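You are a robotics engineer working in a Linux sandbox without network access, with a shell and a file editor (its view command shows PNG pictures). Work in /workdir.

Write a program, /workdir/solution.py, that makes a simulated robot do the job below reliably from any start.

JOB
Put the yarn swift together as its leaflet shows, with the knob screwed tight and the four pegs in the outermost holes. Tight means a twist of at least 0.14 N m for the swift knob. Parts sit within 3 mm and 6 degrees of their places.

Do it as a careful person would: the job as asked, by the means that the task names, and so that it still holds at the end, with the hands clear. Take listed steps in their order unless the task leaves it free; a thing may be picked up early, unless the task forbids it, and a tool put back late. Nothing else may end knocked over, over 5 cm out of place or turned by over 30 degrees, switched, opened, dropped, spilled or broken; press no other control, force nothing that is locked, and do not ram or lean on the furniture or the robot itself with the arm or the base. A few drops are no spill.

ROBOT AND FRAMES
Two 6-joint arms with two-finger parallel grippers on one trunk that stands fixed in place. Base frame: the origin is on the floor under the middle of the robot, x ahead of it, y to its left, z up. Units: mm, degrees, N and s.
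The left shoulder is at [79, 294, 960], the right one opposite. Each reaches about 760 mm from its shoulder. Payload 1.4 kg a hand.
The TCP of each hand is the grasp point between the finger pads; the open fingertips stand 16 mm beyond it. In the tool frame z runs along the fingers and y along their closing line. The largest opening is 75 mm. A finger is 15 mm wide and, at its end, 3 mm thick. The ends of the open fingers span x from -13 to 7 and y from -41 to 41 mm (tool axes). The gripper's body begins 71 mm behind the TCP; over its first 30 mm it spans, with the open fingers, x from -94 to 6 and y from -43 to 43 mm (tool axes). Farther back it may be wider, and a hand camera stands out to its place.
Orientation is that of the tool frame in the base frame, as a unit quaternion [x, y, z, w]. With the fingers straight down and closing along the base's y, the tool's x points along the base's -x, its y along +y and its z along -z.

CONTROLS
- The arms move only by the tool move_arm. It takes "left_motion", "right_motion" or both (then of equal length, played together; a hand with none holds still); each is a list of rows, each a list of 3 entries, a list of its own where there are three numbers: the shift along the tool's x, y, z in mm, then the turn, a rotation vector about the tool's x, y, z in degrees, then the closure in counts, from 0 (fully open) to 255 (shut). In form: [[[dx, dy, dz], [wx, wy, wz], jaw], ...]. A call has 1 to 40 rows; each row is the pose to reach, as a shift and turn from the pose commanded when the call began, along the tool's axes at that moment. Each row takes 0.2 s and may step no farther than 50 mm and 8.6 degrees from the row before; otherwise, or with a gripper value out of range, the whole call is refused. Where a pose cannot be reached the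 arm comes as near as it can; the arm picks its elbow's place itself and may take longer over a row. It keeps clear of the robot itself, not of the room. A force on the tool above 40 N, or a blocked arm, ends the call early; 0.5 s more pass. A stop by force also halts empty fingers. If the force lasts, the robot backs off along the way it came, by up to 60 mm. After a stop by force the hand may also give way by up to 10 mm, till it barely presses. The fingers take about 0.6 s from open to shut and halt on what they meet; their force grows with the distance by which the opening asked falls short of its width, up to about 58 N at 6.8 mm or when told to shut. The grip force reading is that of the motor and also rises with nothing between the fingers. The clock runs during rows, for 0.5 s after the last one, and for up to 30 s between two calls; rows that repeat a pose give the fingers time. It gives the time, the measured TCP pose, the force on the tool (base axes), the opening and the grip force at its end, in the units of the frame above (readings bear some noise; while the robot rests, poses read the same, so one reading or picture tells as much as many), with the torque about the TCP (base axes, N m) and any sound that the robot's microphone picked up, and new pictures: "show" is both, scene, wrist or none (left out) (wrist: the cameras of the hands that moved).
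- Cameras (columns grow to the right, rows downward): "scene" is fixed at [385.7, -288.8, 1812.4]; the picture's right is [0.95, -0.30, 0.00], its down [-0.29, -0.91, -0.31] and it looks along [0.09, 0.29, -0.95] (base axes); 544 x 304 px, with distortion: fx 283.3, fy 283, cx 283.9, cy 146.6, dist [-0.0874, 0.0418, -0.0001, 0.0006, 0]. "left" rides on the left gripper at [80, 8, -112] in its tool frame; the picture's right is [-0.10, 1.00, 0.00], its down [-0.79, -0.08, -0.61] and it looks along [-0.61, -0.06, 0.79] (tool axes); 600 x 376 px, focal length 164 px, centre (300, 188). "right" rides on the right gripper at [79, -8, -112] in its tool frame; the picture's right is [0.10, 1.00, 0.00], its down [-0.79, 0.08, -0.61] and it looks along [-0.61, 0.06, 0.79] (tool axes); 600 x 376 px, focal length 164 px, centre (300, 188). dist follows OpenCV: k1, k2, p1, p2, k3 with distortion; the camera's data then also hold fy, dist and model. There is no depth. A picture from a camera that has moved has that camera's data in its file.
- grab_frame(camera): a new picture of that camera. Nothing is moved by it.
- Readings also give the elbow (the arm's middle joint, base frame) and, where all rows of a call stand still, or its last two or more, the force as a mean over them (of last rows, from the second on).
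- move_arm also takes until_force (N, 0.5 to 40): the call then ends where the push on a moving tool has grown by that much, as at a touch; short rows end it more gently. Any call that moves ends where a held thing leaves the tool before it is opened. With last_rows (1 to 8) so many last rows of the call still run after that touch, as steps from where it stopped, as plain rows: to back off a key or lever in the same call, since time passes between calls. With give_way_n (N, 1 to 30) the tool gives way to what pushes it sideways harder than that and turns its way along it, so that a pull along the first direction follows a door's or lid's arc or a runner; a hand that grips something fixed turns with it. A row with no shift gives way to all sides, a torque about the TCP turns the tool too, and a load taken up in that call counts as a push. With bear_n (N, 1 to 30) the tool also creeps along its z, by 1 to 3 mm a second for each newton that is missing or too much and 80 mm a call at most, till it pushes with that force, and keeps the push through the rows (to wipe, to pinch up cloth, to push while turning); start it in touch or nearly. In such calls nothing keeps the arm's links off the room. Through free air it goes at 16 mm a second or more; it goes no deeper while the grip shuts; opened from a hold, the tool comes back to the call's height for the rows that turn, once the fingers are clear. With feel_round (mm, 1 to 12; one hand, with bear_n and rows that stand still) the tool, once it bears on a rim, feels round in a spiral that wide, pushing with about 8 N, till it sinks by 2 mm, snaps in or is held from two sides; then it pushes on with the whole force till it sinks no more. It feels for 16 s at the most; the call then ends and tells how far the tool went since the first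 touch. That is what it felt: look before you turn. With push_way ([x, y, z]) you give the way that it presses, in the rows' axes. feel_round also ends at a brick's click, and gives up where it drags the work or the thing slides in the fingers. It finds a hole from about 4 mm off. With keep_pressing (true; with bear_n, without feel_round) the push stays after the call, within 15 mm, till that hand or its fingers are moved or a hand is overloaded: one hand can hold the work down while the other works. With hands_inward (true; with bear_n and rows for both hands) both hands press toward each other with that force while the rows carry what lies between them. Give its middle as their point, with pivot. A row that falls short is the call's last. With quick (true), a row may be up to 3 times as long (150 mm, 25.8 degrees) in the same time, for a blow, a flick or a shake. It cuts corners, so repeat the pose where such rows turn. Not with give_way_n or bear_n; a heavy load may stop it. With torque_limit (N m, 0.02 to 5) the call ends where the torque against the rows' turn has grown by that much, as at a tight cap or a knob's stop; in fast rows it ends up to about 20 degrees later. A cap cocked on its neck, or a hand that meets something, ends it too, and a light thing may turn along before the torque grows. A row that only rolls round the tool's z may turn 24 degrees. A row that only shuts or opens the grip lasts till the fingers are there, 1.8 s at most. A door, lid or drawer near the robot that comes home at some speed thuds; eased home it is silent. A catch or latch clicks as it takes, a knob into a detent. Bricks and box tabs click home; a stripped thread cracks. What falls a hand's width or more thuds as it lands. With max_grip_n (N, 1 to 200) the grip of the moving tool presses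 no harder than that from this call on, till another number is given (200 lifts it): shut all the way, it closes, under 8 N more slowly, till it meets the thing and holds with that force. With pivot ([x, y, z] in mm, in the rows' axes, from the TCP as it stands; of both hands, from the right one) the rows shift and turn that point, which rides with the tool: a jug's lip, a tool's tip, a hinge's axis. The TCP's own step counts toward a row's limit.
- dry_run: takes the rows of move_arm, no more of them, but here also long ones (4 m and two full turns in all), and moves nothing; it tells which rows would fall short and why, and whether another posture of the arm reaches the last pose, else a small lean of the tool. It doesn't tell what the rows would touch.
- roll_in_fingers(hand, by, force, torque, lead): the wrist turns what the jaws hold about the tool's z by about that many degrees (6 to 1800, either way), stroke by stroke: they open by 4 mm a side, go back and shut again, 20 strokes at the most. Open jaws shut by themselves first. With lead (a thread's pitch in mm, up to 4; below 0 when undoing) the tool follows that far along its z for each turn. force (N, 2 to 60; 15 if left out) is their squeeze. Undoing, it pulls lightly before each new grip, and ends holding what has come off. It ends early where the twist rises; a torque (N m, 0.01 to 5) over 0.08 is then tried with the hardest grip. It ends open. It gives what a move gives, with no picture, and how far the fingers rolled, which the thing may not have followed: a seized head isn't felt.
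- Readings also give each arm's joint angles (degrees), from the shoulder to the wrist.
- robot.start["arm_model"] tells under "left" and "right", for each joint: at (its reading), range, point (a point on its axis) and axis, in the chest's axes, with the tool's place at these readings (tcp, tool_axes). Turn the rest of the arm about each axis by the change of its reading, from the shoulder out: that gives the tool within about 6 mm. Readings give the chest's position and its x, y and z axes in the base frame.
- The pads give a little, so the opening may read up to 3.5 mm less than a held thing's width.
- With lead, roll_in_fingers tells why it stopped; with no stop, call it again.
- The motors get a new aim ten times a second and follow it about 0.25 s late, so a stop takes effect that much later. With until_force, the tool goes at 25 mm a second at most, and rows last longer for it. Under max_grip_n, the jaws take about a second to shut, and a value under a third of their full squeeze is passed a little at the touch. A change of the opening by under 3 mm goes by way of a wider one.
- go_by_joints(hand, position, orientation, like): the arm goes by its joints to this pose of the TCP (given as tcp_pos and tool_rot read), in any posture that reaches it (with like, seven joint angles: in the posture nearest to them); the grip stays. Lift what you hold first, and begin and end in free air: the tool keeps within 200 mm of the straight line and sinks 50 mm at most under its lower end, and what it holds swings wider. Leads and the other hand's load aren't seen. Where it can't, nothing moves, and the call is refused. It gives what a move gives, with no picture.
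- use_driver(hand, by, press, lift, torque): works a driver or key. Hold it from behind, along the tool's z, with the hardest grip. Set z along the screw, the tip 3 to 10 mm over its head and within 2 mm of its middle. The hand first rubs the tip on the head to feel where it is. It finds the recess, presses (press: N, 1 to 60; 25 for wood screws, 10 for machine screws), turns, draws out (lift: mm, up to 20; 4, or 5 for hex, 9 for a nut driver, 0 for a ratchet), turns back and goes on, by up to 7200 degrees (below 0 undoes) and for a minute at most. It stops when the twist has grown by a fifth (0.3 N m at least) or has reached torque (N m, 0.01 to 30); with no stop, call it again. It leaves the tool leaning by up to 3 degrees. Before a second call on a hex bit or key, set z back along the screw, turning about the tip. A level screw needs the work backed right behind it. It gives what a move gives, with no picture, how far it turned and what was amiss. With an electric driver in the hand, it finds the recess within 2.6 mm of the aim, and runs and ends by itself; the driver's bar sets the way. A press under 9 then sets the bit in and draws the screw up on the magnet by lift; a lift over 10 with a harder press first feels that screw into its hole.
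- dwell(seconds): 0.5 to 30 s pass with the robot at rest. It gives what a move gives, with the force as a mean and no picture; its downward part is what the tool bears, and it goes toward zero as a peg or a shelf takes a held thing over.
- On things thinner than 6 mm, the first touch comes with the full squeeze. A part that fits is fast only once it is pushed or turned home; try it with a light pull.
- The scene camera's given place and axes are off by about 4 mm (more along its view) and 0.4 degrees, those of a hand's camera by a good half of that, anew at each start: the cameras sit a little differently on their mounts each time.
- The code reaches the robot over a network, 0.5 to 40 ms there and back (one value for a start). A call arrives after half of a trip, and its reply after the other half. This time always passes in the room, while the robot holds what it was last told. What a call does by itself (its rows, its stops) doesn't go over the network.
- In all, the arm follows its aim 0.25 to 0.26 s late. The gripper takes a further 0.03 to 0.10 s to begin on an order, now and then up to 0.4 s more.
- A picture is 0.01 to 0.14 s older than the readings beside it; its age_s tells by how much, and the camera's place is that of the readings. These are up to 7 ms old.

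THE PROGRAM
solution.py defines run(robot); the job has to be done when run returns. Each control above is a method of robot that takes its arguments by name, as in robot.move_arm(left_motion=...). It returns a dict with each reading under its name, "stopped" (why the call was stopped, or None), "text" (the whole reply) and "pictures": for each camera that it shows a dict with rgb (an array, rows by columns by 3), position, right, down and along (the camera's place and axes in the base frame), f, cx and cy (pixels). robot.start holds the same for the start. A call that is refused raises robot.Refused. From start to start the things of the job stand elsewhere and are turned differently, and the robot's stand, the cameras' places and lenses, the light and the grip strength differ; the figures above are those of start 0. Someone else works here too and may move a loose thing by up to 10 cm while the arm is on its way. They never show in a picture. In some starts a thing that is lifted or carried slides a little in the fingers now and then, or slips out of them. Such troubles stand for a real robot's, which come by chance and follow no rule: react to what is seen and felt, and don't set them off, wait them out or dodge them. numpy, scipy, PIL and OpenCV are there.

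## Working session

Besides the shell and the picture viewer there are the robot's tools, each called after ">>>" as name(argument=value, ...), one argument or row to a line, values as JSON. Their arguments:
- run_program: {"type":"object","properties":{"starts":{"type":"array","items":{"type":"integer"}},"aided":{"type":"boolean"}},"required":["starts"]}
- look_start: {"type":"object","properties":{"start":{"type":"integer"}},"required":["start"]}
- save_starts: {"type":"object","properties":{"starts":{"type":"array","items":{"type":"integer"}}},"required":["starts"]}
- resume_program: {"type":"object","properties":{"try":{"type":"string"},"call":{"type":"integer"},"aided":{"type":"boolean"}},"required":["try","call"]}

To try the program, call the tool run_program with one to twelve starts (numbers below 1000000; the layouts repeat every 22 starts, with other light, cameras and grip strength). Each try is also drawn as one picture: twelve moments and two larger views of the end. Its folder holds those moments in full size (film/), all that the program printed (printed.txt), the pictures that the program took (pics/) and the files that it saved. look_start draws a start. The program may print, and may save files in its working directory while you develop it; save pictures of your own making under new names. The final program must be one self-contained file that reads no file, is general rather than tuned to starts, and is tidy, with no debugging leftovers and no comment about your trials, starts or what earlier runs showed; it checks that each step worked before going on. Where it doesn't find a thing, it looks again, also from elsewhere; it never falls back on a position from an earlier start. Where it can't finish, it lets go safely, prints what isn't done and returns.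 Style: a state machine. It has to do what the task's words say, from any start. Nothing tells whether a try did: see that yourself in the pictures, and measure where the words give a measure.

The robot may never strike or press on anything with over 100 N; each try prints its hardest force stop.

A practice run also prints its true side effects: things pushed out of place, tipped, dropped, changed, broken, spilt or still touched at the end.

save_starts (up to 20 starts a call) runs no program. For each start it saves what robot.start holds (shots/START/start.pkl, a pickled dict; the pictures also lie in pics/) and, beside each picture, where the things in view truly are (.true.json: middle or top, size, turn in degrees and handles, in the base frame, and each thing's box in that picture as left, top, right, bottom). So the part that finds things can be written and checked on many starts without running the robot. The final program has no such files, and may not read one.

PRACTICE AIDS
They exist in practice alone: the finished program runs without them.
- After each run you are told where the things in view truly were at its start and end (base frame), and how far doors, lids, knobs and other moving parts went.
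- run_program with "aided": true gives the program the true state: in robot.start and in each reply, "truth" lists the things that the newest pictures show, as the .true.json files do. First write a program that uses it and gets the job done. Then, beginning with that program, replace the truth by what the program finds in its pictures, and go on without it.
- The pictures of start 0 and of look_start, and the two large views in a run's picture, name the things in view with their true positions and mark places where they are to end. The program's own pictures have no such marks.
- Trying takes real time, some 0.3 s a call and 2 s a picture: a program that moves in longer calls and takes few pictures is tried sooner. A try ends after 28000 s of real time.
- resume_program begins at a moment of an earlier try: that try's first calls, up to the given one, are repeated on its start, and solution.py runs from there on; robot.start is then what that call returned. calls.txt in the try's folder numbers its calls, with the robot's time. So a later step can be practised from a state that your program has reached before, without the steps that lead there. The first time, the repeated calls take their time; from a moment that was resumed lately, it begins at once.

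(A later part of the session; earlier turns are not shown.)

>>> run_program(
  starts=[0],
)

```text
start 0: the program ran to its end; ended at 381 s after 337 calls; force stops 0; side effects: none; picture: runs/008_start0/film.png
truly, at the start (base frame, mm): cross foot middle [373.0, -214.0, 759.0], turned 83.0 degrees; nylon spacer middle [526.0, -386.0, 757.0], turned -2.0 degrees; wooden washer middle [543.0, -237.0, 755.0], turned 76.0 degrees; swift arm middle [587.0, 53.0, 758.0], turned -90.0 degrees; swift arm middle [648.0, -7.0, 758.0], turned -90.0 degrees; skein peg middle [472.0, 353.0, 816.0], turned -90.0 degrees; skein peg middle [472.0, 303.0, 816.0], turned -90.0 degrees; skein peg middle [472.0, 253.0, 816.0], turned -90.0 degrees; skein peg middle [472.0, 203.0, 816.0], turned -90.0 degrees; swift knob middle [565.0, -291.0, 759.0], turned -40.0 degrees; swift base middle [472.0, 23.0, 790.0], turned -45.0 degrees; blue parts board middle [522.0, 23.0, 754.0], turned -90.0 degrees
truly, at the end (base frame, mm): cross foot middle [373.0, -214.0, 759.0], turned 83.0 degrees; nylon spacer middle [526.0, -386.0, 757.0], turned -2.0 degrees; wooden washer middle [543.0, -237.0, 755.0], turned 76.0 degrees; swift arm middle [587.0, 53.0, 758.0], turned -90.0 degrees; swift arm middle [648.0, -7.0, 758.0], turned -90.0 degrees; skein peg middle [472.0, 353.0, 816.0], turned -90.0 degrees; skein peg middle [472.0, 303.0, 816.0], turned -90.0 degrees; skein peg middle [472.0, 253.0, 816.0], turned -90.0 degrees; skein peg middle [472.0, 203.0, 816.0], turned -90.0 degrees; swift knob middle [565.0, -291.0, 759.0], turned -40.0 degrees; swift base middle [472.0, 23.0, 790.0], turned -45.0 degrees; blue parts board middle [522.0, 23.0, 754.0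], turned -90.0 degrees; yarn swift leaflet middle [857.0, 79.0, 873.0], turned -78.0 degrees
can read dev: True /workdir/runs/008_start0
t: 1.4
left_tcp_pos: [347.9, 186.5, 970.8]
left_tool_rot: [0.001, 1.0, -0.005, 0.002]
left_wrist_force: [0.4, -0.6, -0.2]
left_torque: [-0.02, -0.02, 0.03]
left_width: 74.9
left_grip_force: 0.0
left_j [-5.5  1.4  1.2]
A xy [3.1  1.73 1.15 1.36 1.33 1.44 0.83] z [4.67 2.74 1.91 1.28 1.57 1.46 1.24] best [0.7 1.5 1.6 0.3 0.7 0.4 0.5 0.5 0.8 1.3 1.3 0.6]
B xy [1.66 1.47 1.24 1.51 1.86 1.45 1.41] z [1.57 1.37 1.15 0.97 1.01 1.3  0.94] best [0.8 0.5 0.7 1.1 1.1 0.6 1.4 1.1 0.4 0.9 0.7 1. ]
C xy [1.64 1.3  0.97 1.42 0.68 0.94 0.8 ] z [2.69 1.38 0.98 1.56 1.72 1.25 0.92] best [0.6 0.7 0.4 1.1 0.9 0.2 1.1 1.1 0.9 0.9 0.6 0.3]
D xy [1.27 1.15 1.22 1.38 0.94 1.33 1.13] z [2.53 1.03 1.4  1.73 0.85 1.72 1.25] best [1.5 0.4 0.4 1.  0.7 0.6 0.5 0.8 0.2 0.6 0.9 0.9]
```

```bash
cd /workdir; for d in runs/00[4-8]*; do echo $d $(stat -c '%y' $d/solution.py | cut -c12-19) $(stat -c '%y' $d/printed.txt | cut -c12-19) $(stat -c '%y' $d/film.png| cut -c12-19) $(tail -1 $d/calls.txt); done; ps aux --sort=-%cpu | head -5
```

```text
runs/004_start0 08:26:37 08:27:04 00:00:00 32 23.4 s grab_frame
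runs/005_start0 08:29:09 08:29:48 00:00:00 47 47.0 s move_arm
runs/005_start1 08:29:07 08:29:49 00:00:00 47 45.5 s move_arm
runs/006_start0 08:30:34 08:31:40 00:00:00 150 243.1 s move_arm
runs/006_start1 08:30:33 08:31:38 00:00:00 150 240.8 s move_arm
runs/007_start0 08:45:34 08:50:07 00:00:00 247 187.1 s grab_frame
runs/008_start0 08:54:32 09:02:39 00:00:00 337 381.1 s move_arm
USER       PID %CPU %MEM    VSZ   RSS TTY      STAT START   TIME COMMAND
root         1  0.2  0.3  65028 12644 ?        S<Ll 07:26   0:17 /process_api --firecracker-init --addr 0.0.0.0:2024 --max-ws-buffer-size 32768 --block-local-connections --log-vsock-port 5002 --control-vsock-port 5001 --listen-vsock-port 2024 --tcp-readiness-only --auth-required
root       935  0.0  0.0      0     0 ?        I    08:01   0:00 [kworker/0:0-cgroup_pidlist_destroy]
root      1022  0.0  0.0      0     0 ?        I    08:19   0:00 [kworker/1:0-events]
```

```bash
cd /workdir && ls -la . dev runs v | head -120 && cat dev/lib0.py
```

```text
.:
total 40
drwxr-xr-x  8 agent agent 4096 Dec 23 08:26 .
drwxr-xr-x 22 root  root  4096 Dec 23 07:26 ..
drwxr-xr-x  2 agent agent 4096 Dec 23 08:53 dev
drwxr-xr-x  2 agent agent 4096 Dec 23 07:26 pics
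drwxr-xr-x 10 agent agent 4096 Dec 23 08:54 runs
drwxr-xr-x 42 agent agent 4096 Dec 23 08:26 shots
-rw-r--r--  1 agent agent 7210 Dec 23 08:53 solution.py
drwxr-xr-x  3 agent agent 4096 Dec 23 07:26 start0
drwxr-xr-x  2 agent agent 4096 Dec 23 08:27 v

dev:
total 616
drwxr-xr-x 2 agent agent   4096 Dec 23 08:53 .
drwxr-xr-x 8 agent agent   4096 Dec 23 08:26 ..
-rw-r--r-- 1 agent agent  67989 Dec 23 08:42 cams.pkl
-rw-r--r-- 1 agent agent    972 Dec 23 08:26 e1.py
-rw-r--r-- 1 agent agent   2490 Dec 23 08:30 e2.py
-rw-r--r-- 1 agent agent   1143 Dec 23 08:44 e3.py
-rw-r--r-- 1 agent agent   1931 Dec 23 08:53 e4.py
-rw-r--r-- 1 agent agent    830 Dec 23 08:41 geo.pkl
-rw-r--r-- 1 agent agent   1182 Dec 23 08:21 leaf.py
-rw-r--r-- 1 agent agent   5279 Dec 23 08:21 lib0.py
-rw-r--r-- 1 agent agent 225728 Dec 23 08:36 mask_left.npy
-rw-r--r-- 1 agent agent 225728 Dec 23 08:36 mask_right.npy
-rw-r--r-- 1 agent agent    990 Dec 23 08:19 ov.py
-rw-r--r-- 1 agent agent    846 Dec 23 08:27 show.py
-rw-r--r-- 1 agent agent    791 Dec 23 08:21 t1.py
-rw-r--r-- 1 agent agent    874 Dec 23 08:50 t2.py
-rw-r--r-- 1 agent agent   1077 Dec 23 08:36 t3.py
-rw-r--r-- 1 agent agent   2753 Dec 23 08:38 t4.py
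-rw-r--r-- 1 agent agent   2028 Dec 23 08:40 t5.py
-rw-r--r-- 1 agent agent    664 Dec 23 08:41 t6.py
-rw-r--r-- 1 agent agent   1797 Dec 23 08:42 t7.py
-rw-r--r-- 1 agent agent   1920 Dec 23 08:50 t8.py
-rw-r--r-- 1 agent agent   3408 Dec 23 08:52 t9.py
-rw-r--r-- 1 agent agent  14350 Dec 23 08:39 vis0.py

runs:
total 40
drwxr-xr-x 10 agent agent 4096 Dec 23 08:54 .
drwxr-xr-x  8 agent agent 4096 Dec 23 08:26 ..
drwxr-xr-x  3 agent agent 4096 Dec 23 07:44 002_start1
drwxr-xr-x  4 agent agent 4096 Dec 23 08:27 004_start0
drwxr-xr-x  4 agent agent 4096 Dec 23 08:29 005_start0
drwxr-xr-x  4 agent agent 4096 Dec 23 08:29 005_start1
drwxr-xr-x  4 agent agent 4096 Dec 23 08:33 006_start0
drwxr-xr-x  4 agent agent 4096 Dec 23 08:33 006_start1
drwxr-xr-x  4 agent agent 4096 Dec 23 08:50 007_start0
drwxr-xr-x  4 agent agent 4096 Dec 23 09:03 008_start0

v:
total 9396
drwxr-xr-x 2 agent agent    4096 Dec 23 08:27 .
drwxr-xr-x 8 agent agent    4096 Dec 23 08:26 ..
-rw-r--r-- 1 agent agent  728819 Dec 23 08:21 leaf1.png
-rw-r--r-- 1 agent agent 1004878 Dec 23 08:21 leaf12.png
-rw-r--r-- 1 agent agent  636745 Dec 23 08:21 leaf16.png
-rw-r--r-- 1 agent agent 2615034 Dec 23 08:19 ov0.png
-rw-r--r-- 1 agent agent 2761511 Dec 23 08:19 ov1.png
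-rw-r--r-- 1 agent agent  914553 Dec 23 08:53 s.png
-rw-r--r-- 1 agent agent  934874 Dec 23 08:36 s1.png
import numpy as np, cv2, pickle, time
from scipy.spatial.transform import Rotation as Rot

def unit(v):
    v = np.asarray(v, float)
    return v / np.linalg.norm(v)
def rotv(v):
    return cv2.Rodrigues(np.asarray(v, float).reshape(3, 1))[0]
def rot(axis, deg):
    return rotv(unit(axis) * np.radians(deg))
def vec_of(R):
    return Rot.from_matrix(R).as_rotvec()
def pose(R=None, p=(0, 0, 0)):
    T = np.eye(4)
    if R is not None:
        T[:3, :3] = R
    T[:3, 3] = p
    return T
def inv(T):
    return pose(T[:3, :3].T, -T[:3, :3].T @ T[:3, 3])
def apply(T, P):
    return np.asarray(P, float) @ T[:3, :3].T + T[:3, 3]
def ortho(R):
    U, _, V = np.linalg.svd(R)
    return U @ V
X, Y, Z = np.eye(3)
DOWN = np.diag([-1., 1., -1.])
def tool_rot(yaw, pitch=0., roll=0.):
    "heading yaw; pitch leans the fingers toward the heading; roll about the tool x"
    return rot(Z, yaw) @ rot(Y, -pitch) @ DOWN @ rot(X, roll)

class Kin:
    USE = [0, 1, 3, 4, 5, 6]
    def __init__(self, start, side):
        m = start['arm_model'][side]
        self.C = pose(ortho(np.array(start['chest axes']).T), start['chest position'])
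        self.at = np.array(m['at'])[self.USE]
        self.lim = np.array(m['range'])[self.USE]
        self.pt = apply(self.C, np.array(m['point'])[self.USE])
        ax = np.array(m['axis'])[self.USE] @ self.C[:3, :3].T
        self.ax = ax / np.linalg.norm(ax, axis=1)[:, None]
        self.T0 = self.C @ pose(ortho(np.array(m['tool_axes']).T), m['tcp'])
        n = self.ax[1]
        self.r0 = np.cross(n, Z)
        self.wrist0 = self.pt[4] + self.ax[4] * ((self.pt[5] - self.pt[4]) @ self.ax[4])
        self.wrist_tool = apply(inv(self.T0), self.wrist0)
    def chain(self, q):
        T = np.eye(4); out = []
        for a, p, d in zip(self.ax, self.pt, np.radians(np.asarray(q) - self.at)):
            R = rotv(a * d)
            T = T @ pose(R, p - R @ p)
            out.append(T)
        return out
    def fk(self, q):
        return self.chain(q)[-1] @ self.T0
    def ik(self, T):
        "joint angles (elbow up) and the least margin (mm of reach, degrees to a limit)"
        W = apply(T, self.wrist_tool)
        d = W - self.pt[0]
        turn = np.arctan2(d[1], d[0]) - np.arctan2(self.r0[1], self.r0[0])
        R1 = rotv(Z * turn)
        W = R1.T @ d + self.pt[0]
        R = R1.T @ T[:3, :3]
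        flat = lambda v: complex(v @ self.r0, v[2])
        t, t0 = R[:, 2], self.T0[:3, 2]
        pitch = np.angle(flat(t) / flat(t0))
        j4 = flat(W - self.pt[1]) - flat(self.wrist0 - self.pt[3]) * np.exp(1j * pitch)
        u, f = flat(self.pt[2] - self.pt[1]), flat(self.pt[3] - self.pt[2])
        a, b, c = abs(u), abs(f), abs(j4)
        slack = a + b - c
        c = min(c, a + b - 1e-6)
        up = np.angle(j4) + np.arccos(np.clip((a * a + c * c - b * b) / (2 * a * c), -1, 1))
        fore = np.angle(j4 - a * np.exp(1j * up))
        d2 = np.angle(u) - up
        d3 = np.angle(f) - fore - d2
        d4 = -pitch - d2 - d3
        R4 = rotv(self.ax[1] * (-pitch))
        t = R4.T @ t
        d5 = np.arctan2(np.cross(t0, t) @ self.ax[4], t0 @ t)
        x = (R4 @ rotv(self.ax[4] * d5)).T @ R[:, 0]
        x0 = self.T0[:3, 0]
        d6 = np.arctan2(np.cross(x0, x) @ self.ax[5], x0 @ x)
        q = self.at + np.degrees([turn * self.ax[0][2], d2, d3, d4, d5, d6])
        q[5] = (q[5] + 180) % 360 - 180
        return q, slack, np.minimum(q - self.lim[:, 0], self.lim[:, 1] - q).min()

class Arm:
    def __init__(self, robot, side):
        self.robot, self.side = robot, side
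        self.kin = Kin(robot.start, side) if 'arm_model' in robot.start else None
        self.take(robot.start)
        self.cmd = self.T.copy()
        self.jaw = 0
        self.log = []
    def take(self, r):
        s = self.side
        self.r = r
        self.T = pose(Rot.from_quat(r[s + '_tool_rot']).as_matrix(), r[s + '_tcp_pos'])
        self.q = np.array(r[s + '_joint angles'])[Kin.USE]
        self.F = np.array(r[s + '_wrist_force']); self.width = r[s + '_width']
    def rows(self, poses, jaw):
        I = inv(self.cmd); out = []
        for T in poses:
            D = I @ T
            out.append([[float(v) for v in D[:3, 3]], [float(v) for v in np.degrees(vec_of(D[:3, :3]))], int(jaw)])
        return out
    def go(self, T, jaw=None, step=40., turn=8., hold=0, **kw):
        if jaw is not None: self.jaw = jaw
        A = self.cmd; w = vec_of(A[:3, :3].T @ T[:3, :3]); d = T[:3, 3] - A[:3, 3]
        n = max(1, int(np.ceil(max(np.linalg.norm(d) / step, np.degrees(np.linalg.norm(w)) / turn))))
        path = [pose(A[:3, :3] @ rotv(w * k / n), A[:3, 3] + d * k / n) for k in range(1, n + 1)] + [T] * hold
        while path:
            part, path = path[:40], path[40:]
            r = self.robot.move_arm(**{self.side + '_motion': self.rows(part, self.jaw)}, **kw)
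            self.take(r); self.cmd = part[-1].copy()
            if r['stopped']:
                self.cmd = self.T.copy(); break
        return r
    def shot(self, tag=''):
        r = self.robot.grab_frame(camera=self.side)
        p = r['pictures'][self.side]
        self.log.append(dict(tag=tag, pic=p, T=self.T.copy(), q=self.q.copy(), cmd=self.cmd.copy(), side=self.side, truth=r.get('truth'), width=self.width))
        return p
```

```bash
cd /workdir && cat dev/vis0.py
```

```text
exec(open('/workdir/dev/lib0.py').read())
from scipy.spatial import cKDTree
UNKNOWN, BLUE, TABLE, PALE, PINE, WALNUT, WHITE, BLACK, STEEL, HOLE = range(10)
COLOURS = np.array([[128,128,128],[105,128,142],[190,168,125],[180,142,90],[190,168,120],[125,85,62],[215,212,200],[50,50,52],[128,128,128],[60,40,22]], float)
SIDE_SHADE = 0.75
MIX = np.array([[1/3,1/3,1/3],[1,0,-1],[-.5,1,-.5]]).T

class Shape:
    def __init__(self):
        self.boxes, self.rounds, self.holes = [], [], []
        self.parts = []
    def line(self, a, b, n):
        a, b = np.array(a, float), np.array(b, float)
        s = (np.arange(n)[:, None] + .5) / n
        self.parts.append((a + s * (b - a), np.tile((b - a) / n, (n, 1))))
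    def ring(self, x, y, z, r, n=28):
        a = np.arange(n) * 2 * np.pi / n
        self.parts.append((np.c_[x + r * np.cos(a), y + r * np.sin(a), np.full(n, z)],
                           np.c_[-np.sin(a), np.cos(a), np.zeros(n)] * 2 * np.pi * r / n))
    def prism(self, outline, half, step=4.):
        for (x0, z0), (x1, z1) in zip(outline, outline[1:] + outline[:1]):
            n = max(3, int(np.hypot(x1 - x0, z1 - z0) / step + .3))
            for y in (-half, half):
                self.line((x0, y, z0), (x1, y, z1), n)
            self.line((x0, -half, z0), (x0, half, z0), int(2 * half / step + .3))
    def hole(self, x, z, r):
        self.holes.append((x, z, r)); self.ring(x, 0, z, r, 14)
    def round(self, r, z0, z1, material, rims=(1, 1)):
        self.rounds.append((r, z0, z1, material))
        for z, on in zip((z0, z1), rims):
            if on: self.ring(0, 0, z, r)
    def samples(self, eye):
        parts = list(self.parts)
        for r, z0, z1, _ in self.rounds:
            d = max(np.hypot(*eye[:2]), r + 1e-3)
            n = max(3, int((z1 - z0) / 3 + .3))
            for sign in (-1, 1):
                a = np.arctan2(eye[1], eye[0]) + sign * np.arccos(r / d)
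                z = z0 + (np.arange(n) + .5) / n * (z1 - z0)
                parts.append((np.c_[np.full(n, r * np.cos(a)), np.full(n, r * np.sin(a)), z], np.tile(Z * (z1 - z0) / n, (n, 1))))
        return (np.vstack([p for p, _ in parts]), np.vstack([t for _, t in parts]),
                np.concatenate([np.full(len(p), i) for i, (p, _) in enumerate(parts)]))
    def cast(self, o, D):
        best = np.full(len(D), np.inf); mat = np.zeros(len(D), int); top = np.zeros(len(D), bool)
        with np.errstate(all='ignore'):
            I = 1 / D
            for lo, hi, m in self.boxes:
                a, b = (np.array(lo) - o) * I, (np.array(hi) - o) * I
                near = np.minimum(a, b); t = near.max(1)
                hit = (t < np.maximum(a, b).min(1)) & (t > 0) & (t < best)
                best[hit], mat[hit], top[hit] = t[hit], m, (near[:, 2] == t)[hit]
            A, B = D[:, 0] ** 2 + D[:, 1] ** 2, D[:, :2] @ o[:2]
            for r, z0, z1, m in self.rounds:
                root = np.sqrt(B * B - A * (o[:2] @ o[:2] - r * r))
                a, b = (z0 - o[2]) * I[:, 2], (z1 - o[2]) * I[:, 2]
                cap = np.minimum(a, b); t = np.maximum((-B - root) / A, cap)
                hit = (t < np.minimum((root - B) / A, np.maximum(a, b))) & (t > 0) & (t < best)
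                best[hit], mat[hit], top[hit] = t[hit], m, (cap == t)[hit]
            P = o + D * best[:, None]
            for x, z, r in self.holes:
                mat[top & (abs(P[:, 2] - z) < .1) & (np.hypot(P[:, 0] - x, P[:, 1]) < r)] = HOLE
        return best, mat, top

def bar(length, width, height, gap, notch_up, material, b, bt, bb):
    s = Shape(); l, w, g, lo, hi, mid = length / 2 - b, width / 2 - b, gap / 2 + b, bb, height - bt, height / 2
    a, c = (lo, hi) if notch_up else (hi, lo)
    s.prism([(-l, a), (l, a), (l, c), (g, c), (g, mid), (-g, mid), (-g, c), (-l, c)], w)
    s.boxes += [((-l, -w, lo), (-g, w, hi), material), ((g, -w, lo), (l, w, hi), material)]
    s.boxes.append(((-g - 1, -w, min(a, mid)), (g + 1, w, max(a, mid)), material))
    return s
GEO = dict(b=.15, bt=.3, bb=.3, bg=36.6, br=4.1, bs=72, tr=3.1, tz=82, fh=4.5, ag=30.6, ac=4.2, hr=3.9,hz=0.02,
           sr=17.5, st=.3, sb=.3, shr=4.5, wr=13.7, wt=.4, wb=.4, whr=4.4, kr=15.2, kt=.6,kb=.6, pr=6.95, pz=110, rl=100.1, rw=16.1, rh=19.8, Bl=399.8, Bw=149.8, Bz=0, rx=-255, ry=-50)
def shapes(g):
    S = {}; bv = g['b'], g['bt'], g['bb']
    s = S['base'] = bar(220, 36, 20, g['bg'], True, WALNUT, *bv)
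    s.round(g['br'], 10, g['bs'], STEEL, (0, 0)); s.round(g['tr'], g['bs'], g['tz'], STEEL, (0, 0))
    s = S['foot'] = bar(220, 36, 20, g['bg'], False, WALNUT, *bv); s.hole(0, 20-g['bt'], g['fh'])
    for name, up in (('lower', True), ('upper', False)):
        s = S[name] = bar(440, 30, 18, g['ag'], up, PALE, *bv)
        s.hole(0, 9 if up else 18-g['bt'], g['ac'])
        for x in (120,160,200):
            s.hole(x, 18-g['bt'], g['hr']); s.hole(-x, 18-g['bt'], g['hr'])
    for name, k, m, h in (('spacer', 's', WHITE, 22), ('washer', 'w', WALNUT, 12), ('knob', 'k', BLACK, 20)):
        s = S[name] = Shape(); s.round(g[k + 'r'], g[k+'b'], h-g[k + 't'], m)
        if k != 'k': s.hole(0, h-g[k + 't'], g[k + 'hr'])
    s = S['peg'] = Shape(); s.round(g['pr'], 16, g['pz'], WALNUT, (1, 0))
    s = S['rack'] = Shape(); l, w, h = g['rl'], g['rw'], g['rh']
    s.prism([(-l, 0), (l, 0), (l, h), (-l, h)], w); s.boxes.append(((-l, -w, 0), (l, w, h), PINE))
    s = S['board'] = Shape(); l, w, z = g['Bl'], g['Bw'], g['Bz']
    c = [(-l, -w, z), (l, -w, z), (l, w, z), (-l, w, z)]
    for a, b, n in zip(c, c[1:] + c[:1], (130, 50, 130, 50)): s.line(a, b, n)
    s.boxes += [((-l, -w, z-.2), (l, w, z), BLUE), ((-l, -w, -9), (l, w, z-.2), TABLE)]
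    return S

class Node:
    def __init__(self, name, T, parent=None, shape=None, sigma=(0,) * 6):
        self.name, self.T, self.parent, self.shape, self.sigma = name, T, parent, shape, np.array(sigma, float)
    def world(self):
        return self.T if self.parent is None else self.parent.world() @ self.T
    def chain(self):
        return [self] + (self.parent.chain() if self.parent else [])

def twist(x):
    return pose(rotv(np.radians(x[3:])), x[:3])
def cam_pose(p):
    return pose(ortho(np.array([p['right'], p['down'], p['along']]).T), p['position'])
def pick(img, uv):
    uv = uv.astype(np.float32)
    return cv2.remap(img, uv[..., 0], uv[..., 1], cv2.INTER_CUBIC, borderMode=cv2.BORDER_REPLICATE)

class View:
    def __init__(self, pic, node, hidden=None):
        self.node, self.f, self.c = node, pic['f'], np.array([pic['cx'] - .5, pic['cy'] - .5])
        self.rgb = pic['rgb'].astype(np.float32)
        self.soft = cv2.GaussianBlur(self.rgb, (0, 0), .7)
        self.hidden = np.zeros(self.rgb.shape[:2], np.uint8) if hidden is None else hidden.copy()
        self.hidden[:3] = self.hidden[-3:] = self.hidden[:, :3] = self.hidden[:, -3:] = 1
    def project(self, P):
        C = apply(inv(self.node.world()), P)
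        return C[..., :2] / np.maximum(C[..., 2:], 1.) * self.f + self.c, C
    def rays(self, uv):
        D = np.c_[(uv - self.c) / self.f, np.ones(len(uv))] @ self.node.world()[:3, :3].T
        return D / np.linalg.norm(D, axis=1)[:, None]
    def free(self, uv):
        h, w = self.hidden.shape
        return self.hidden[np.clip(uv[..., 1] + .5, 0, h - 1).astype(int), np.clip(uv[..., 0] + .5, 0, w - 1).astype(int)] == 0
    def cast(self, things, uv):
        eye, D = self.node.world()[:3, 3], self.rays(uv)
        best = np.full(len(D), np.inf); mat = np.zeros(len(D), int); top = np.ones(len(D), bool)
        for th in things:
            W = th.world()
            t, m, u = th.shape.cast(apply(inv(W), eye), D @ W[:3, :3])
            hit = t < best
            best[hit], mat[hit], top[hit] = t[hit], m[hit], u[hit]
        return best, mat, top
    def edges(self, things):
        eye = self.node.world()[:3, 3]; cols = []
        for i, th in enumerate(things):
            W = th.world()
            P, T, G = th.shape.samples(apply(inv(W), eye))
            cols.append((P, apply(W, P), T @ W[:3, :3].T, G + 1000 * i, np.full(len(P), i), np.arange(len(P))))
        P, Q, T, G, owner, idx = (np.concatenate(c) for c in zip(*cols))
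        uv, C = self.project(Q)
        d = self.project(Q + T * .01)[0] - uv
        span = np.linalg.norm(d, axis=1) * 100 + 1e-9
        n = np.c_[-d[:, 1], d[:, 0]] * 100 / span[:, None]
        k = np.flatnonzero((C[:, 2] > 25) & self.free(uv))
        k = k[self.cast(things, uv[k])[0] > np.linalg.norm(Q[k] - eye, axis=1) - 1.]
        if len(k) == 0: return None
        _, mat, top = self.cast(things, np.vstack([uv[k] - .8 * n[k], uv[k] + .8 * n[k]]))
        _, far, ftop = self.cast(things, np.vstack([uv[k] - 2.2 * n[k], uv[k] + 2.2 * n[k]]))
        mat, top, far, ftop = (a.reshape(2, -1) for a in (mat, top, far, ftop))
        colour = np.log(COLOURS[mat] * np.where(top | (mat == HOLE), 1, SIDE_SHADE)[..., None])
        expect = (colour[1] - colour[0]) @ MIX
        known = ~np.isin(mat, (UNKNOWN, STEEL)).any(0)
        clean = ((mat == far) & (top == ftop)).all(0)
        same = mat[0] == mat[1]
        weight = np.minimum(span[k], 4.) / 4 * np.where(clean, 1, .25) * np.where(same, .25, 1) * ~(same & (top[0] == top[1]))
        e = dict(P=P[k], Q=Q[k], uv=uv[k], n=n[k], owner=owner[k], idx=idx[k], G=G[k], expect=expect * known[:, None], weight=weight, mat=mat.T, top=top.T)
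        return {a: b[weight > 0] for a, b in e.items()}
    def measure(self, e, reach):
        "the edges across each sample: offsets and scores, best three"
        s = np.arange(-reach - 2, reach + 2.01, .5)
        along = e['n'][:, None, ::-1] * (-1, 1)
        uv = e['uv'][:, None] + s[None, :, None] * e['n'][:, None]
        prof = (pick(self.soft, uv - along) + pick(self.soft, uv) + pick(self.soft, uv + along)) / 3
        g = np.linalg.norm(prof[:, 2:] - prof[:, :-2], axis=2)
        a, b, c = g[:, 2:-4], g[:, 3:-3], g[:, 4:-2]
        log = np.log(np.maximum(prof, 0) + 6)
        d = (log[:, 8:] - log[:, :-8]) @ MIX
        size = np.linalg.norm(d, axis=2) + 1e-6
        want = np.linalg.norm(e['expect'], axis=1)[:, None]
        cos = np.einsum('nsk,nk->ns', d, e['expect']) / size / np.maximum(want, 1e-6)
        score = np.where(want > 0, np.clip((cos - .3) / .5, 0, 1) * np.minimum(size / np.maximum(.6 * want, .15), 1), .6 * np.minimum(size / .3, 1))
        score = score * ((b >= a) & (b > c)) * np.clip((b - 2) / 6, 0, 1) * self.free(uv[:, 4:-4])
        score = score * np.sqrt(b / (cv2.dilate(b, np.ones((1, 11))) + 1e-6))
        off = s[4:-4] + .25 * (a - c) / np.minimum(a - 2 * b + c, -1e-6)
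        top = np.argsort(-score, axis=1)[:, :3]
        return np.take_along_axis(off, top, 1).clip(-reach - 1, reach + 1), np.take_along_axis(score, top, 1)
    def search(self, e, points, blur):
        "agreement with the picture of each set of moved sample points"
        log = cv2.GaussianBlur(np.log(self.rgb + 6) @ MIX.astype(np.float32), (0, 0), blur)
        grad = np.concatenate([cv2.Sobel(log, -1, 1, 0), cv2.Sobel(log, -1, 0, 1)], axis=2) * (blur * 2.5 / 8)
        grad[self.hidden > 0] = 0
        want = np.linalg.norm(e['expect'], axis=1)[:, None]
        probe = np.hstack([e['expect'] * e['n'][:, :1], e['expect'] * e['n'][:, 1:]]) / np.maximum(want * np.maximum(want, .3), 1e-6)
        uv = self.project(points)[0] + .5
        h, w = self.hidden.shape
        r = np.einsum('knc,nc->kn', grad[uv[..., 1].clip(0, h - 1).astype(int), uv[..., 0].clip(0, w - 1).astype(int)], probe)
        return np.tanh(1.5 * r) @ e['weight'] / e['weight'].sum()

def fit(views, things, reaches=(6, 3, 2)):
    nodes = {n for x in things + [v.node for v in views] for n in x.chain() if n.sigma.any()}
    nodes = sorted(nodes, key=lambda n: n.name)
    start = [n.T.copy() for n in nodes]
    sigma = np.concatenate([n.sigma for n in nodes]); x = np.zeros(len(sigma))
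    for reach in reaches:
        Js, offs, scores, es = [], [], [], []
        for v in views:
            e = v.edges(things)
            if e is None: continue
            off, score = v.measure(e, reach)
            C = v.project(e['Q'])[1]
            g = np.c_[e['n'], -(e['n'] * C[:, :2]).sum(1) / C[:, 2]] * (v.f / C[:, 2:]) @ v.node.world()[:3, :3].T
            J = np.zeros((len(g), len(sigma)))
            for i, n in enumerate(nodes):
                sign = np.array([n in th.chain() for th in things], float)[e['owner']] - (n in v.node.chain())
                W = n.world()
                J[:, 6 * i:6 * i + 6] = np.c_[g @ W[:3, :3], np.radians(np.cross(e['Q'] - W[:3, 3], g) @ W[:3, :3])] * sign[:, None]
            Js.append(J * sigma); offs.append(off); scores.append(score); es.append(e)
        J, off, score = np.vstack(Js), np.vstack(offs), np.vstack(scores)
        weight = np.concatenate([e['weight'] for e in es])
        dx = np.zeros(len(x))
        for width in np.geomspace(reach * .8, max(.5, reach * .2), 7):
            r = off - (J @ dx)[:, None]
            w = score / (1 + (r / width) ** 2) ** 2
            j = w.argmax(1)[:, None]
            w, o = np.take_along_axis(w, j, 1)[:, 0], np.take_along_axis(off, j, 1)[:, 0]
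            k = w * weight / max(width, .7) ** 2
            H = J.T @ (J * k[:, None]) + np.eye(len(x))
            dx = np.linalg.solve(H, J.T @ (k * o) - x)
        x += dx
        for i, n in enumerate(nodes):
            n.T = start[i] @ twist((x * sigma)[6 * i:6 * i + 6])
    spread = np.sqrt(np.diag(np.linalg.inv(H))) * sigma
    owner = np.concatenate([e['owner'] for e in es])
    res = o - J @ dx
    good = np.where(abs(res) < 1, np.take_along_axis(score, j, 1)[:, 0] > .25, 0)
    out = dict(spread={n.name: spread[6 * i:6 * i + 6] for i, n in enumerate(nodes)}, es=es, res=res, off=o, w=w * weight, good=good,
               seen={t.name: weight[owner == i].sum() for i, t in enumerate(things)},
               match={t.name: (weight * good)[owner == i].sum() / (weight[owner == i].sum() + 1e-6) for i, t in enumerate(things)})
    return out

def draw(view, e, good=None, z=2):
    im = cv2.resize(view.rgb.astype(np.uint8)[:, :, ::-1], None, fx=z, fy=z, interpolation=cv2.INTER_CUBIC)
    for i, p in enumerate(e['uv']):
        c = (0, 255, 0) if good is None or good[i] else (0, 0, 255)
        cv2.circle(im, tuple(np.round(((p + .5) * z - .5) * 16).astype(int)), 10, c, -1, cv2.LINE_AA, 4)
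    return im
```

```bash
cd /workdir && for f in t4 t7 t9 e4 show; do echo "#### $f"; cat dev/$f.py; done; cat shots/0/*scene.true.json | head -150; ls shots/0
```

```text
#### t4
exec(open('/workdir/dev/vis0.py').read())
import json, sys
from show import tile
np.set_printoptions(linewidth=200,suppress=True,precision=2)
def scene_from_truth(s, S, g=GEO):
    T={}
    for c in ('scene','left','right'):
        for t in json.load(open(f'/workdir/shots/{s}/pics/000_{c}.true.json'))['things']: T[(t['name'],tuple(t['centre']))]=t
    th=[]
    lo=[t for t in T.values() if t['name']=='swift arm' and t['tilt']==0][0]
    c=np.array(lo['centre'])+[-65,-30,-9]
    B=Node('board',pose(rot(Z,-90),c),None,S['board']); th.append(B)
    fl=(1,1,0,0,0,.5)
    th.append(Node('rack',pose(None,(g['rx'],g['ry'],0)),B,S['rack']))
    th.append(Node('base',pose(rot(Z,-45),c+[-50,0,0]),None,S['base'],fl))
    th.append(Node('lower',pose(rot(Z,-90),c+[65,30,0]),None,S['lower'],fl))
    th.append(Node('upper',pose(rot(Z,-90),c+[126,-30,0]),None,S['upper'],fl))
    for i in range(4): th.append(Node(f'peg{i}',pose(None,(-180-50*i,-50,4)),B,S['peg'],(.3,.3,0,1,1,0)))
    for t in T.values():
        n=t['name'].split()[-1]
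        if n in('foot','spacer','washer','knob') and t['tilt']==0:
            th.append(Node(n,pose(rot(Z,t['yaw']),(*t['centre'][:2],t['foot_top_z'][0])),None,S[n],(1,1,0,0,0,.5*(n=='foot'))))
    return th
def locate(l, th):
    hand=Node('hand',l['T'].copy(),None,None,(6,6,6,3,3,3))
    cam=Node('cam',inv(l['T'])@cam_pose(l['pic']),hand)
    m=np.load(f"/workdir/dev/mask_{l['side']}.npy")
    m=cv2.morphologyEx(m,cv2.MORPH_CLOSE,np.ones((25,25)))
    v=View(l['pic'],cam,m)
    for span,step,blur in ((7.5,1.5,3.),(1.5,.5,1.5)):
        e=v.edges(th); k=np.flatnonzero(e['weight']*np.linalg.norm(e['expect'],axis=1)>.1); k=k[::max(1,len(k)//300)]
        e={a:b[k] for a,b in e.items()}
        a=np.arange(-span,span+.01,step); C=np.stack(np.meshgrid(a,a,a),-1).reshape(-1,3)
        Rs=Rot.from_rotvec(np.radians(C)).as_matrix()
        L=apply(inv(hand.T),e['Q'])
        sc=v.search(e,apply(hand.T,L@Rs),blur)
        hand.T=hand.T@pose(Rs[sc.argmax()])
    out=fit([v],th,(8,5,3,2))
    return v,hand,out
if __name__=='__main__':
    S=shapes(GEO); R={}
    for s in (0,1):
        log=pickle.load(open(f'runs/006_start{s}/log.pkl','rb')); ims=[]
        for i,l in enumerate(log):
            th=scene_from_truth(s,S); t=time.time()
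            v,hand,out=locate(l,th)
            E=inv(l['T'])@hand.T
            R[s,i]=hand.T
            if i%3==0: print(s,i,l['side'],E[:3,3],np.degrees(vec_of(E[:3,:3])),out['spread']['hand'],f"{np.average(out['good'],weights=out['es'][0]['weight']):.2f} {time.time()-t:.2f}")
            if i in (10,33): ims.append(draw(v,out['es'][0],out['good'],3)[:700,200:1600])
        if s==0: cv2.imwrite('v/s.png',tile(ims,1))
    pickle.dump(R,open('dev/cams.pkl','wb'))
#### t7
exec(open('/workdir/dev/vis0.py').read())
np.set_printoptions(linewidth=200,suppress=True,precision=2)
from scipy.optimize import least_squares
R=pickle.load(open('dev/cams.pkl','rb'))
for s in (0,1):
  st=pickle.load(open(f'runs/006_start{s}/start.pkl','rb'))
  for side in ('left','right'):
    k=Kin(st,side); D=[r for (a,i),r in R.items() if a==s and r['side']==side and r['q']>.72]
    for d in D:
        q=d['qq']=k.ik(d['read'])[0]; d['lag']=k.ik(d['cmd'])[0]-q
        ch=k.chain(q); pts=[apply(c,p) for c,p in zip(ch,k.pt)]; ax=[c[:3,:3]@a for c,a in zip(ch,k.ax)]
        masses=[(2,1.5,pts[2]),(3,.8,pts[3]),(5,.9,apply(d['read'],[-44,0,-110]))]
        d['tau']=np.array([sum(np.cross(p-pts[j],-Z*m*9.8e-3)@ax[j] for l,m,p in masses if l>=j) for j in range(6)])
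    def res(x,mode,raw=False):
        out=[]
        for d in D:
            dq=x[:6].copy()
            if 'g' in mode: dq+=x[18:24]*d['tau']
            if 'b' in mode: dq+=x[24:30]*np.tanh(d['lag']/.2)
            if 's' in mode: dq+=x[30:36]*(d['qq']-[0,45,60,45,90,0])/57
            T=d['read']@inv(k.fk(d['qq']))@k.fk(d['qq']+dq)@twist(x[6:12])
            if 'B' in mode: T=pose(None,k.pt[0])@twist(x[12:18])@pose(None,-k.pt[0])@T
            E=inv(T)@d['T']; e=np.r_[E[:3,3],np.degrees(vec_of(E[:3,:3]))]
            out.append(e if raw else e/np.maximum(d['spread'],[.4]*3+[.07]*3))
        return np.array(out) if raw else np.r_[np.ravel(out),x/np.r_[[4]*6,[5]*3,[1]*3,[5]*3,[1]*3,[.5]*6,[.3]*6,[1]*6]]
    print(s,side,len(D))
    for mode in ('','B','g','gb','gs','gbsB'):
        x=least_squares(res,np.zeros(36),args=(mode,)).x
        print(f'  {mode:5s}',res(x,mode,True).std(0),'dq',x[:6],'tool',x[6:12],*[f'{n}{x[a:a+6]}' for n,a in (('B',12),('g',18),('b',24),('s',30)) if n in mode and len(mode)>1])
#### t9
exec(open('/workdir/dev/vis0.py').read())
from show import tile
np.set_printoptions(linewidth=220,suppress=True,precision=2)
l=pickle.load(open('runs/007_start0/log.pkl','rb'))
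M={'left':pose(rotv(np.radians([-28.44,-31.37,91.79])),[79.56,7.84,-111.79]),'right':pose(rotv(np.radians([-30.58,-27.72,81.09])),[79.49,-7.8,-111.35])}
F=np.array([[5,22.7,-66],[5,22.7,-52],[5,5.5,-15],[5,1.3,15],[-2,0,15],[-12,0,3],[-50,0,-40.]])
NS=[3,14,10,3,5,12]
def pts(F,width):
    P=[];T=[];S=[]
    for sg in (-1,1):
        G=(F+[0,width/2,0])*[1,sg,1]
        for i,(a,b,n) in enumerate(zip(G,G[1:],NS)):
            if i>=3 and width<25: continue
            s=(np.arange(n)[:,None]+.5)/n; P.append(a+s*(b-a)); T.append(np.tile((b-a)*sg,(n,1)))
    return np.vstack(P),np.vstack(T)
class FV(View):
    def edges(self,things):
        Q,T=pts(F,self.width); uv=self.project(Q)[0]; d=self.project(Q+T*.001)[0]-uv; d/=np.linalg.norm(d,axis=1)[:,None]
        n=np.c_[-d[:,1],d[:,0]]
        return dict(Q=Q,uv=uv,n=n,owner=np.zeros(len(Q),int),expect=np.tile([.6,0,0],(len(Q),1)),weight=np.ones(len(Q)))
groups=[]
for side in ('left','right'):
    groups.append((side,[(x['pic'],x['width']) for x in l if x['side']==side and x['tag'][:3]=='jaw']))
    for s in range(1,40): groups.append((side,[(pickle.load(open(f'shots/{s}/start.pkl','rb'))['pictures'][side],74.9)]))
dummy=Node('f',np.eye(4))
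V=[]
for side,pics in groups:
    mount=Node('m',pose(None,M[side][:3,3]),None,None,(2.2,2.2,2.2,.25,.25,.25)); cam=Node('c',pose(M[side][:3,:3]),mount)
    vs=[]
    for p,w in pics: v=FV(p,cam); v.width=w; vs.append(v)
    V.append((side,mount,vs))
F0=F.copy()
for it in range(7):
    A=np.eye(F.size)/9; b=-(F-F0).ravel()/9; X_=[]; rs=[]
    for side,mount,vs in V:
        T0=pose(None,M[side][:3,3]); mount.T=T0.copy()
        e=vs[0].edges(0); a=np.arange(-6,6.1,1.5); C=np.stack(np.meshgrid(a,a,a),-1).reshape(-1,3)
        sc=vs[0].search(e,e['Q'][None]-C[:,None],1.5)-(C**2).sum(1)*.0005; mount.T=pose(None,C[sc.argmax()])@T0
        out=fit(vs,[dummy],(3,2))
        Jf=[];Jc=[]
        for v,e in zip(vs,out['es']):
            u0=v.project(pts(F,v.width)[0])[0]; J=[];K=[]
            for k in range(F.size):
                G=F.copy(); G.flat[k]+=.01; J.append(((v.project(pts(G,v.width)[0])[0]-u0)*e['n']).sum(1)/.01)
            T1=mount.T.copy()
            for k in range(6):
                mount.T=T1@twist(np.eye(6)[k]*.01); K.append(((v.project(e['Q'])[0]-u0)*e['n']).sum(1)/.01)
            mount.T=T1; Jf.append(np.array(J).T); Jc.append(np.array(K).T)
        w=np.sqrt(out['w'])/.4; D=inv(T0)@mount.T; x=np.r_[D[:3,3],np.degrees(vec_of(D[:3,:3]))]; X_.append(x)
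        if out['good'].mean()<.5: continue
        Jf=np.vstack([np.vstack(Jf)*w[:,None],np.zeros((6,F.size))]); Jc=np.vstack([np.vstack(Jc)*w[:,None],np.diag(1/mount.sigma)]); r=np.r_[out['res']*w,-x/mount.sigma]
        Q=np.linalg.qr(Jc)[0]; Jf-=Q@(Q.T@Jf); r-=Q@(Q.T@r); A+=Jf.T@Jf; b+=Jf.T@r; rs.append(np.sqrt((out['w']*out['res']**2).sum()/out['w'].sum()))
    F+=np.linalg.solve(A,b).reshape(F.shape); X_=np.array(X_)
    print(len(rs),np.mean(rs),X_.mean(0),X_.std(0))
print(F.round(2).tolist()); print(X_[0],X_[40]); print(out['spread'])
ims=[]
for g in (0,40,5,50):
    side,mount,vs=V[g]
    for v in vs[::2][:2 if g in(0,40) else 1]: ims.append(draw(v,v.edges(0),None,2)[300:560,340:860])
cv2.imwrite('v/s.png',tile(ims,3))
#### e4
def run(robot):
    import os
    print('can read dev:', os.path.exists('/workdir/dev/lib0.py'), os.getcwd())
    R = Arm(robot, 'right'); k=R.kin
    T=pose(tool_rot(30,20),(480,-60,880))
    r=robot.go_by_joints(hand='right',position=list(T[:3,3]),orientation=list(Rot.from_matrix(T[:3,:3]).as_quat())); R.take(r); R.cmd=T.copy(); print(r['text'][:200], R.T[:3,3]-T[:3,3])
    rng=np.random.default_rng(1); rec=[]
    db=np.array([.25,.7,.35,.45,.42,.4]); mid=np.array([0,-.12,0,0,0,0])
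    for trial in range(48):
        mode='ABCD'[trial%4]
        G=pose(tool_rot(30+rng.normal()*2,20+rng.normal()),np.array([480,-60,880])+rng.normal(size=3)*(12 if trial%8<4 else 2.5))
        qg=k.ik(G)[0]; errs=[]
        for it in range(7):
            q=k.ik(R.T)[0]; qc=k.ik(R.cmd)[0]; d=qg-q; lag=qc-q
            if mode=='A': new=qc+d*(1 if it else 1)
            elif mode=='B':
                want=mid+np.sign(d)*db*.8
                new=qg+np.where((abs(d)>.06)&((want-lag)*d>0),want,lag) if it else qg+mid+db*np.sign(d)
            elif mode=='C':
                want=mid+np.sign(d)*db*.8
                new=qg+lag+np.clip(abs(d)/.3,0,1)*np.where((want-lag)*d>0,want-lag,0)*(.6 if it else 1)
            if mode=='D':
                new=qg+mid if it==0 else qc+d*.8
                path=[k.fk(q+(new-q)*.5)]+[k.fk(new+db*a*(-1)**i) for i,a in enumerate((1.3,1.15,1.0,.85,.7,.5,.3,0))]
                r=robot.move_arm(right_motion=R.rows(path,0)); R.take(r); R.cmd=path[-1]
            else: R.go(k.fk(new))
            errs.append(R.T[:3,3]-G[:3,3]); rec.append((mode,trial,it,qg,k.ik(R.cmd)[0],k.ik(R.T)[0],errs[-1]))
    for mode in 'ABCD':
        E=np.array([r[-1] for r in rec if r[0]==mode]).reshape(-1,7,3)
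        print(mode,'xy',np.sqrt((E[...,:2]**2).sum(2).mean(0)).round(2),'z',np.sqrt((E[...,2]**2).mean(0)).round(2),'best',np.linalg.norm(E,axis=2).min(1).round(1))
    pickle.dump(rec, open('rec.pkl','wb'))
#### show
import sys, pickle, cv2, numpy as np
def tile(ims, cols):
    h=max(i.shape[0] for i in ims); w=max(i.shape[1] for i in ims)
    ims=[cv2.copyMakeBorder(i,0,h-i.shape[0],0,w-i.shape[1],0) for i in ims]
    while len(ims)%cols: ims.append(ims[0]*0)
    return np.vstack([np.hstack(ims[i:i+cols]) for i in range(0,len(ims),cols)])
if __name__=='__main__':
    log=pickle.load(open(sys.argv[1],'rb')); idx=eval(sys.argv[2]); z=float(sys.argv[3]); cols=int(sys.argv[4])
    box=eval(sys.argv[5]) if len(sys.argv)>5 else (0,0,600,376)
    ims=[]
    for i in idx:
        im=log[i]['pic']['rgb'][box[1]:box[3],box[0]:box[2],::-1][::-1,::-1]
        im=cv2.resize(im,None,fx=z,fy=z,interpolation=cv2.INTER_CUBIC)
        cv2.putText(im,f"{i} {log[i]['tag']}",(5,20),0,0.6,(0,0,255),2); ims.append(im)
    cv2.imwrite('/workdir/v/s.png',tile(ims,cols))
pics
start.pklcat: 'shots/0/*scene.true.json': No such file or directory
```

>>> look_start(
  start=0,
)

```text
t: 0.0
left_tcp_pos: [347.9, 186.0, 970.8]
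left_tool_rot: [0.002, 1.0, -0.005, 0.001]
left_wrist_force: [-0.1, -0.3, 0.1]
left_torque: [0.04, 0.03, -0.01]
left_width: 74.9
left_grip_force: 0.0
left_joint angles: [18.7, 17.0, 0.0, 87.0, 75.6, 89.5, 18.5]
left_elbow: [152.0, 268.9, 1211.9]
right_tcp_pos: [268.4, -459.2, 992.9]
right_tool_rot: [0.005, 1.0, -0.006, 0.002]
right_wrist_force: [0.5, -0.2, -0.4]
right_torque: [0.01, 0.02, 0.02]
right_width: 74.9
right_grip_force: 0.1
right_joint angles: [-32.0, 5.3, 0.0, 96.1, 78.1, 90.5, -31.4]
right_elbow: [98.1, -324.1, 1223.0]
chest position: [0.1, -0.0, 960.1]
chest axes: [[1.0, -0.0004, 0.0], [0.0004, 1.0, 0.0], [0.0, 0.0, 1.0]]
pictures: runs/009_start0/pics/000_scene.png, runs/009_start0/pics/000_right.png, runs/009_start0/pics/000_left.png
```

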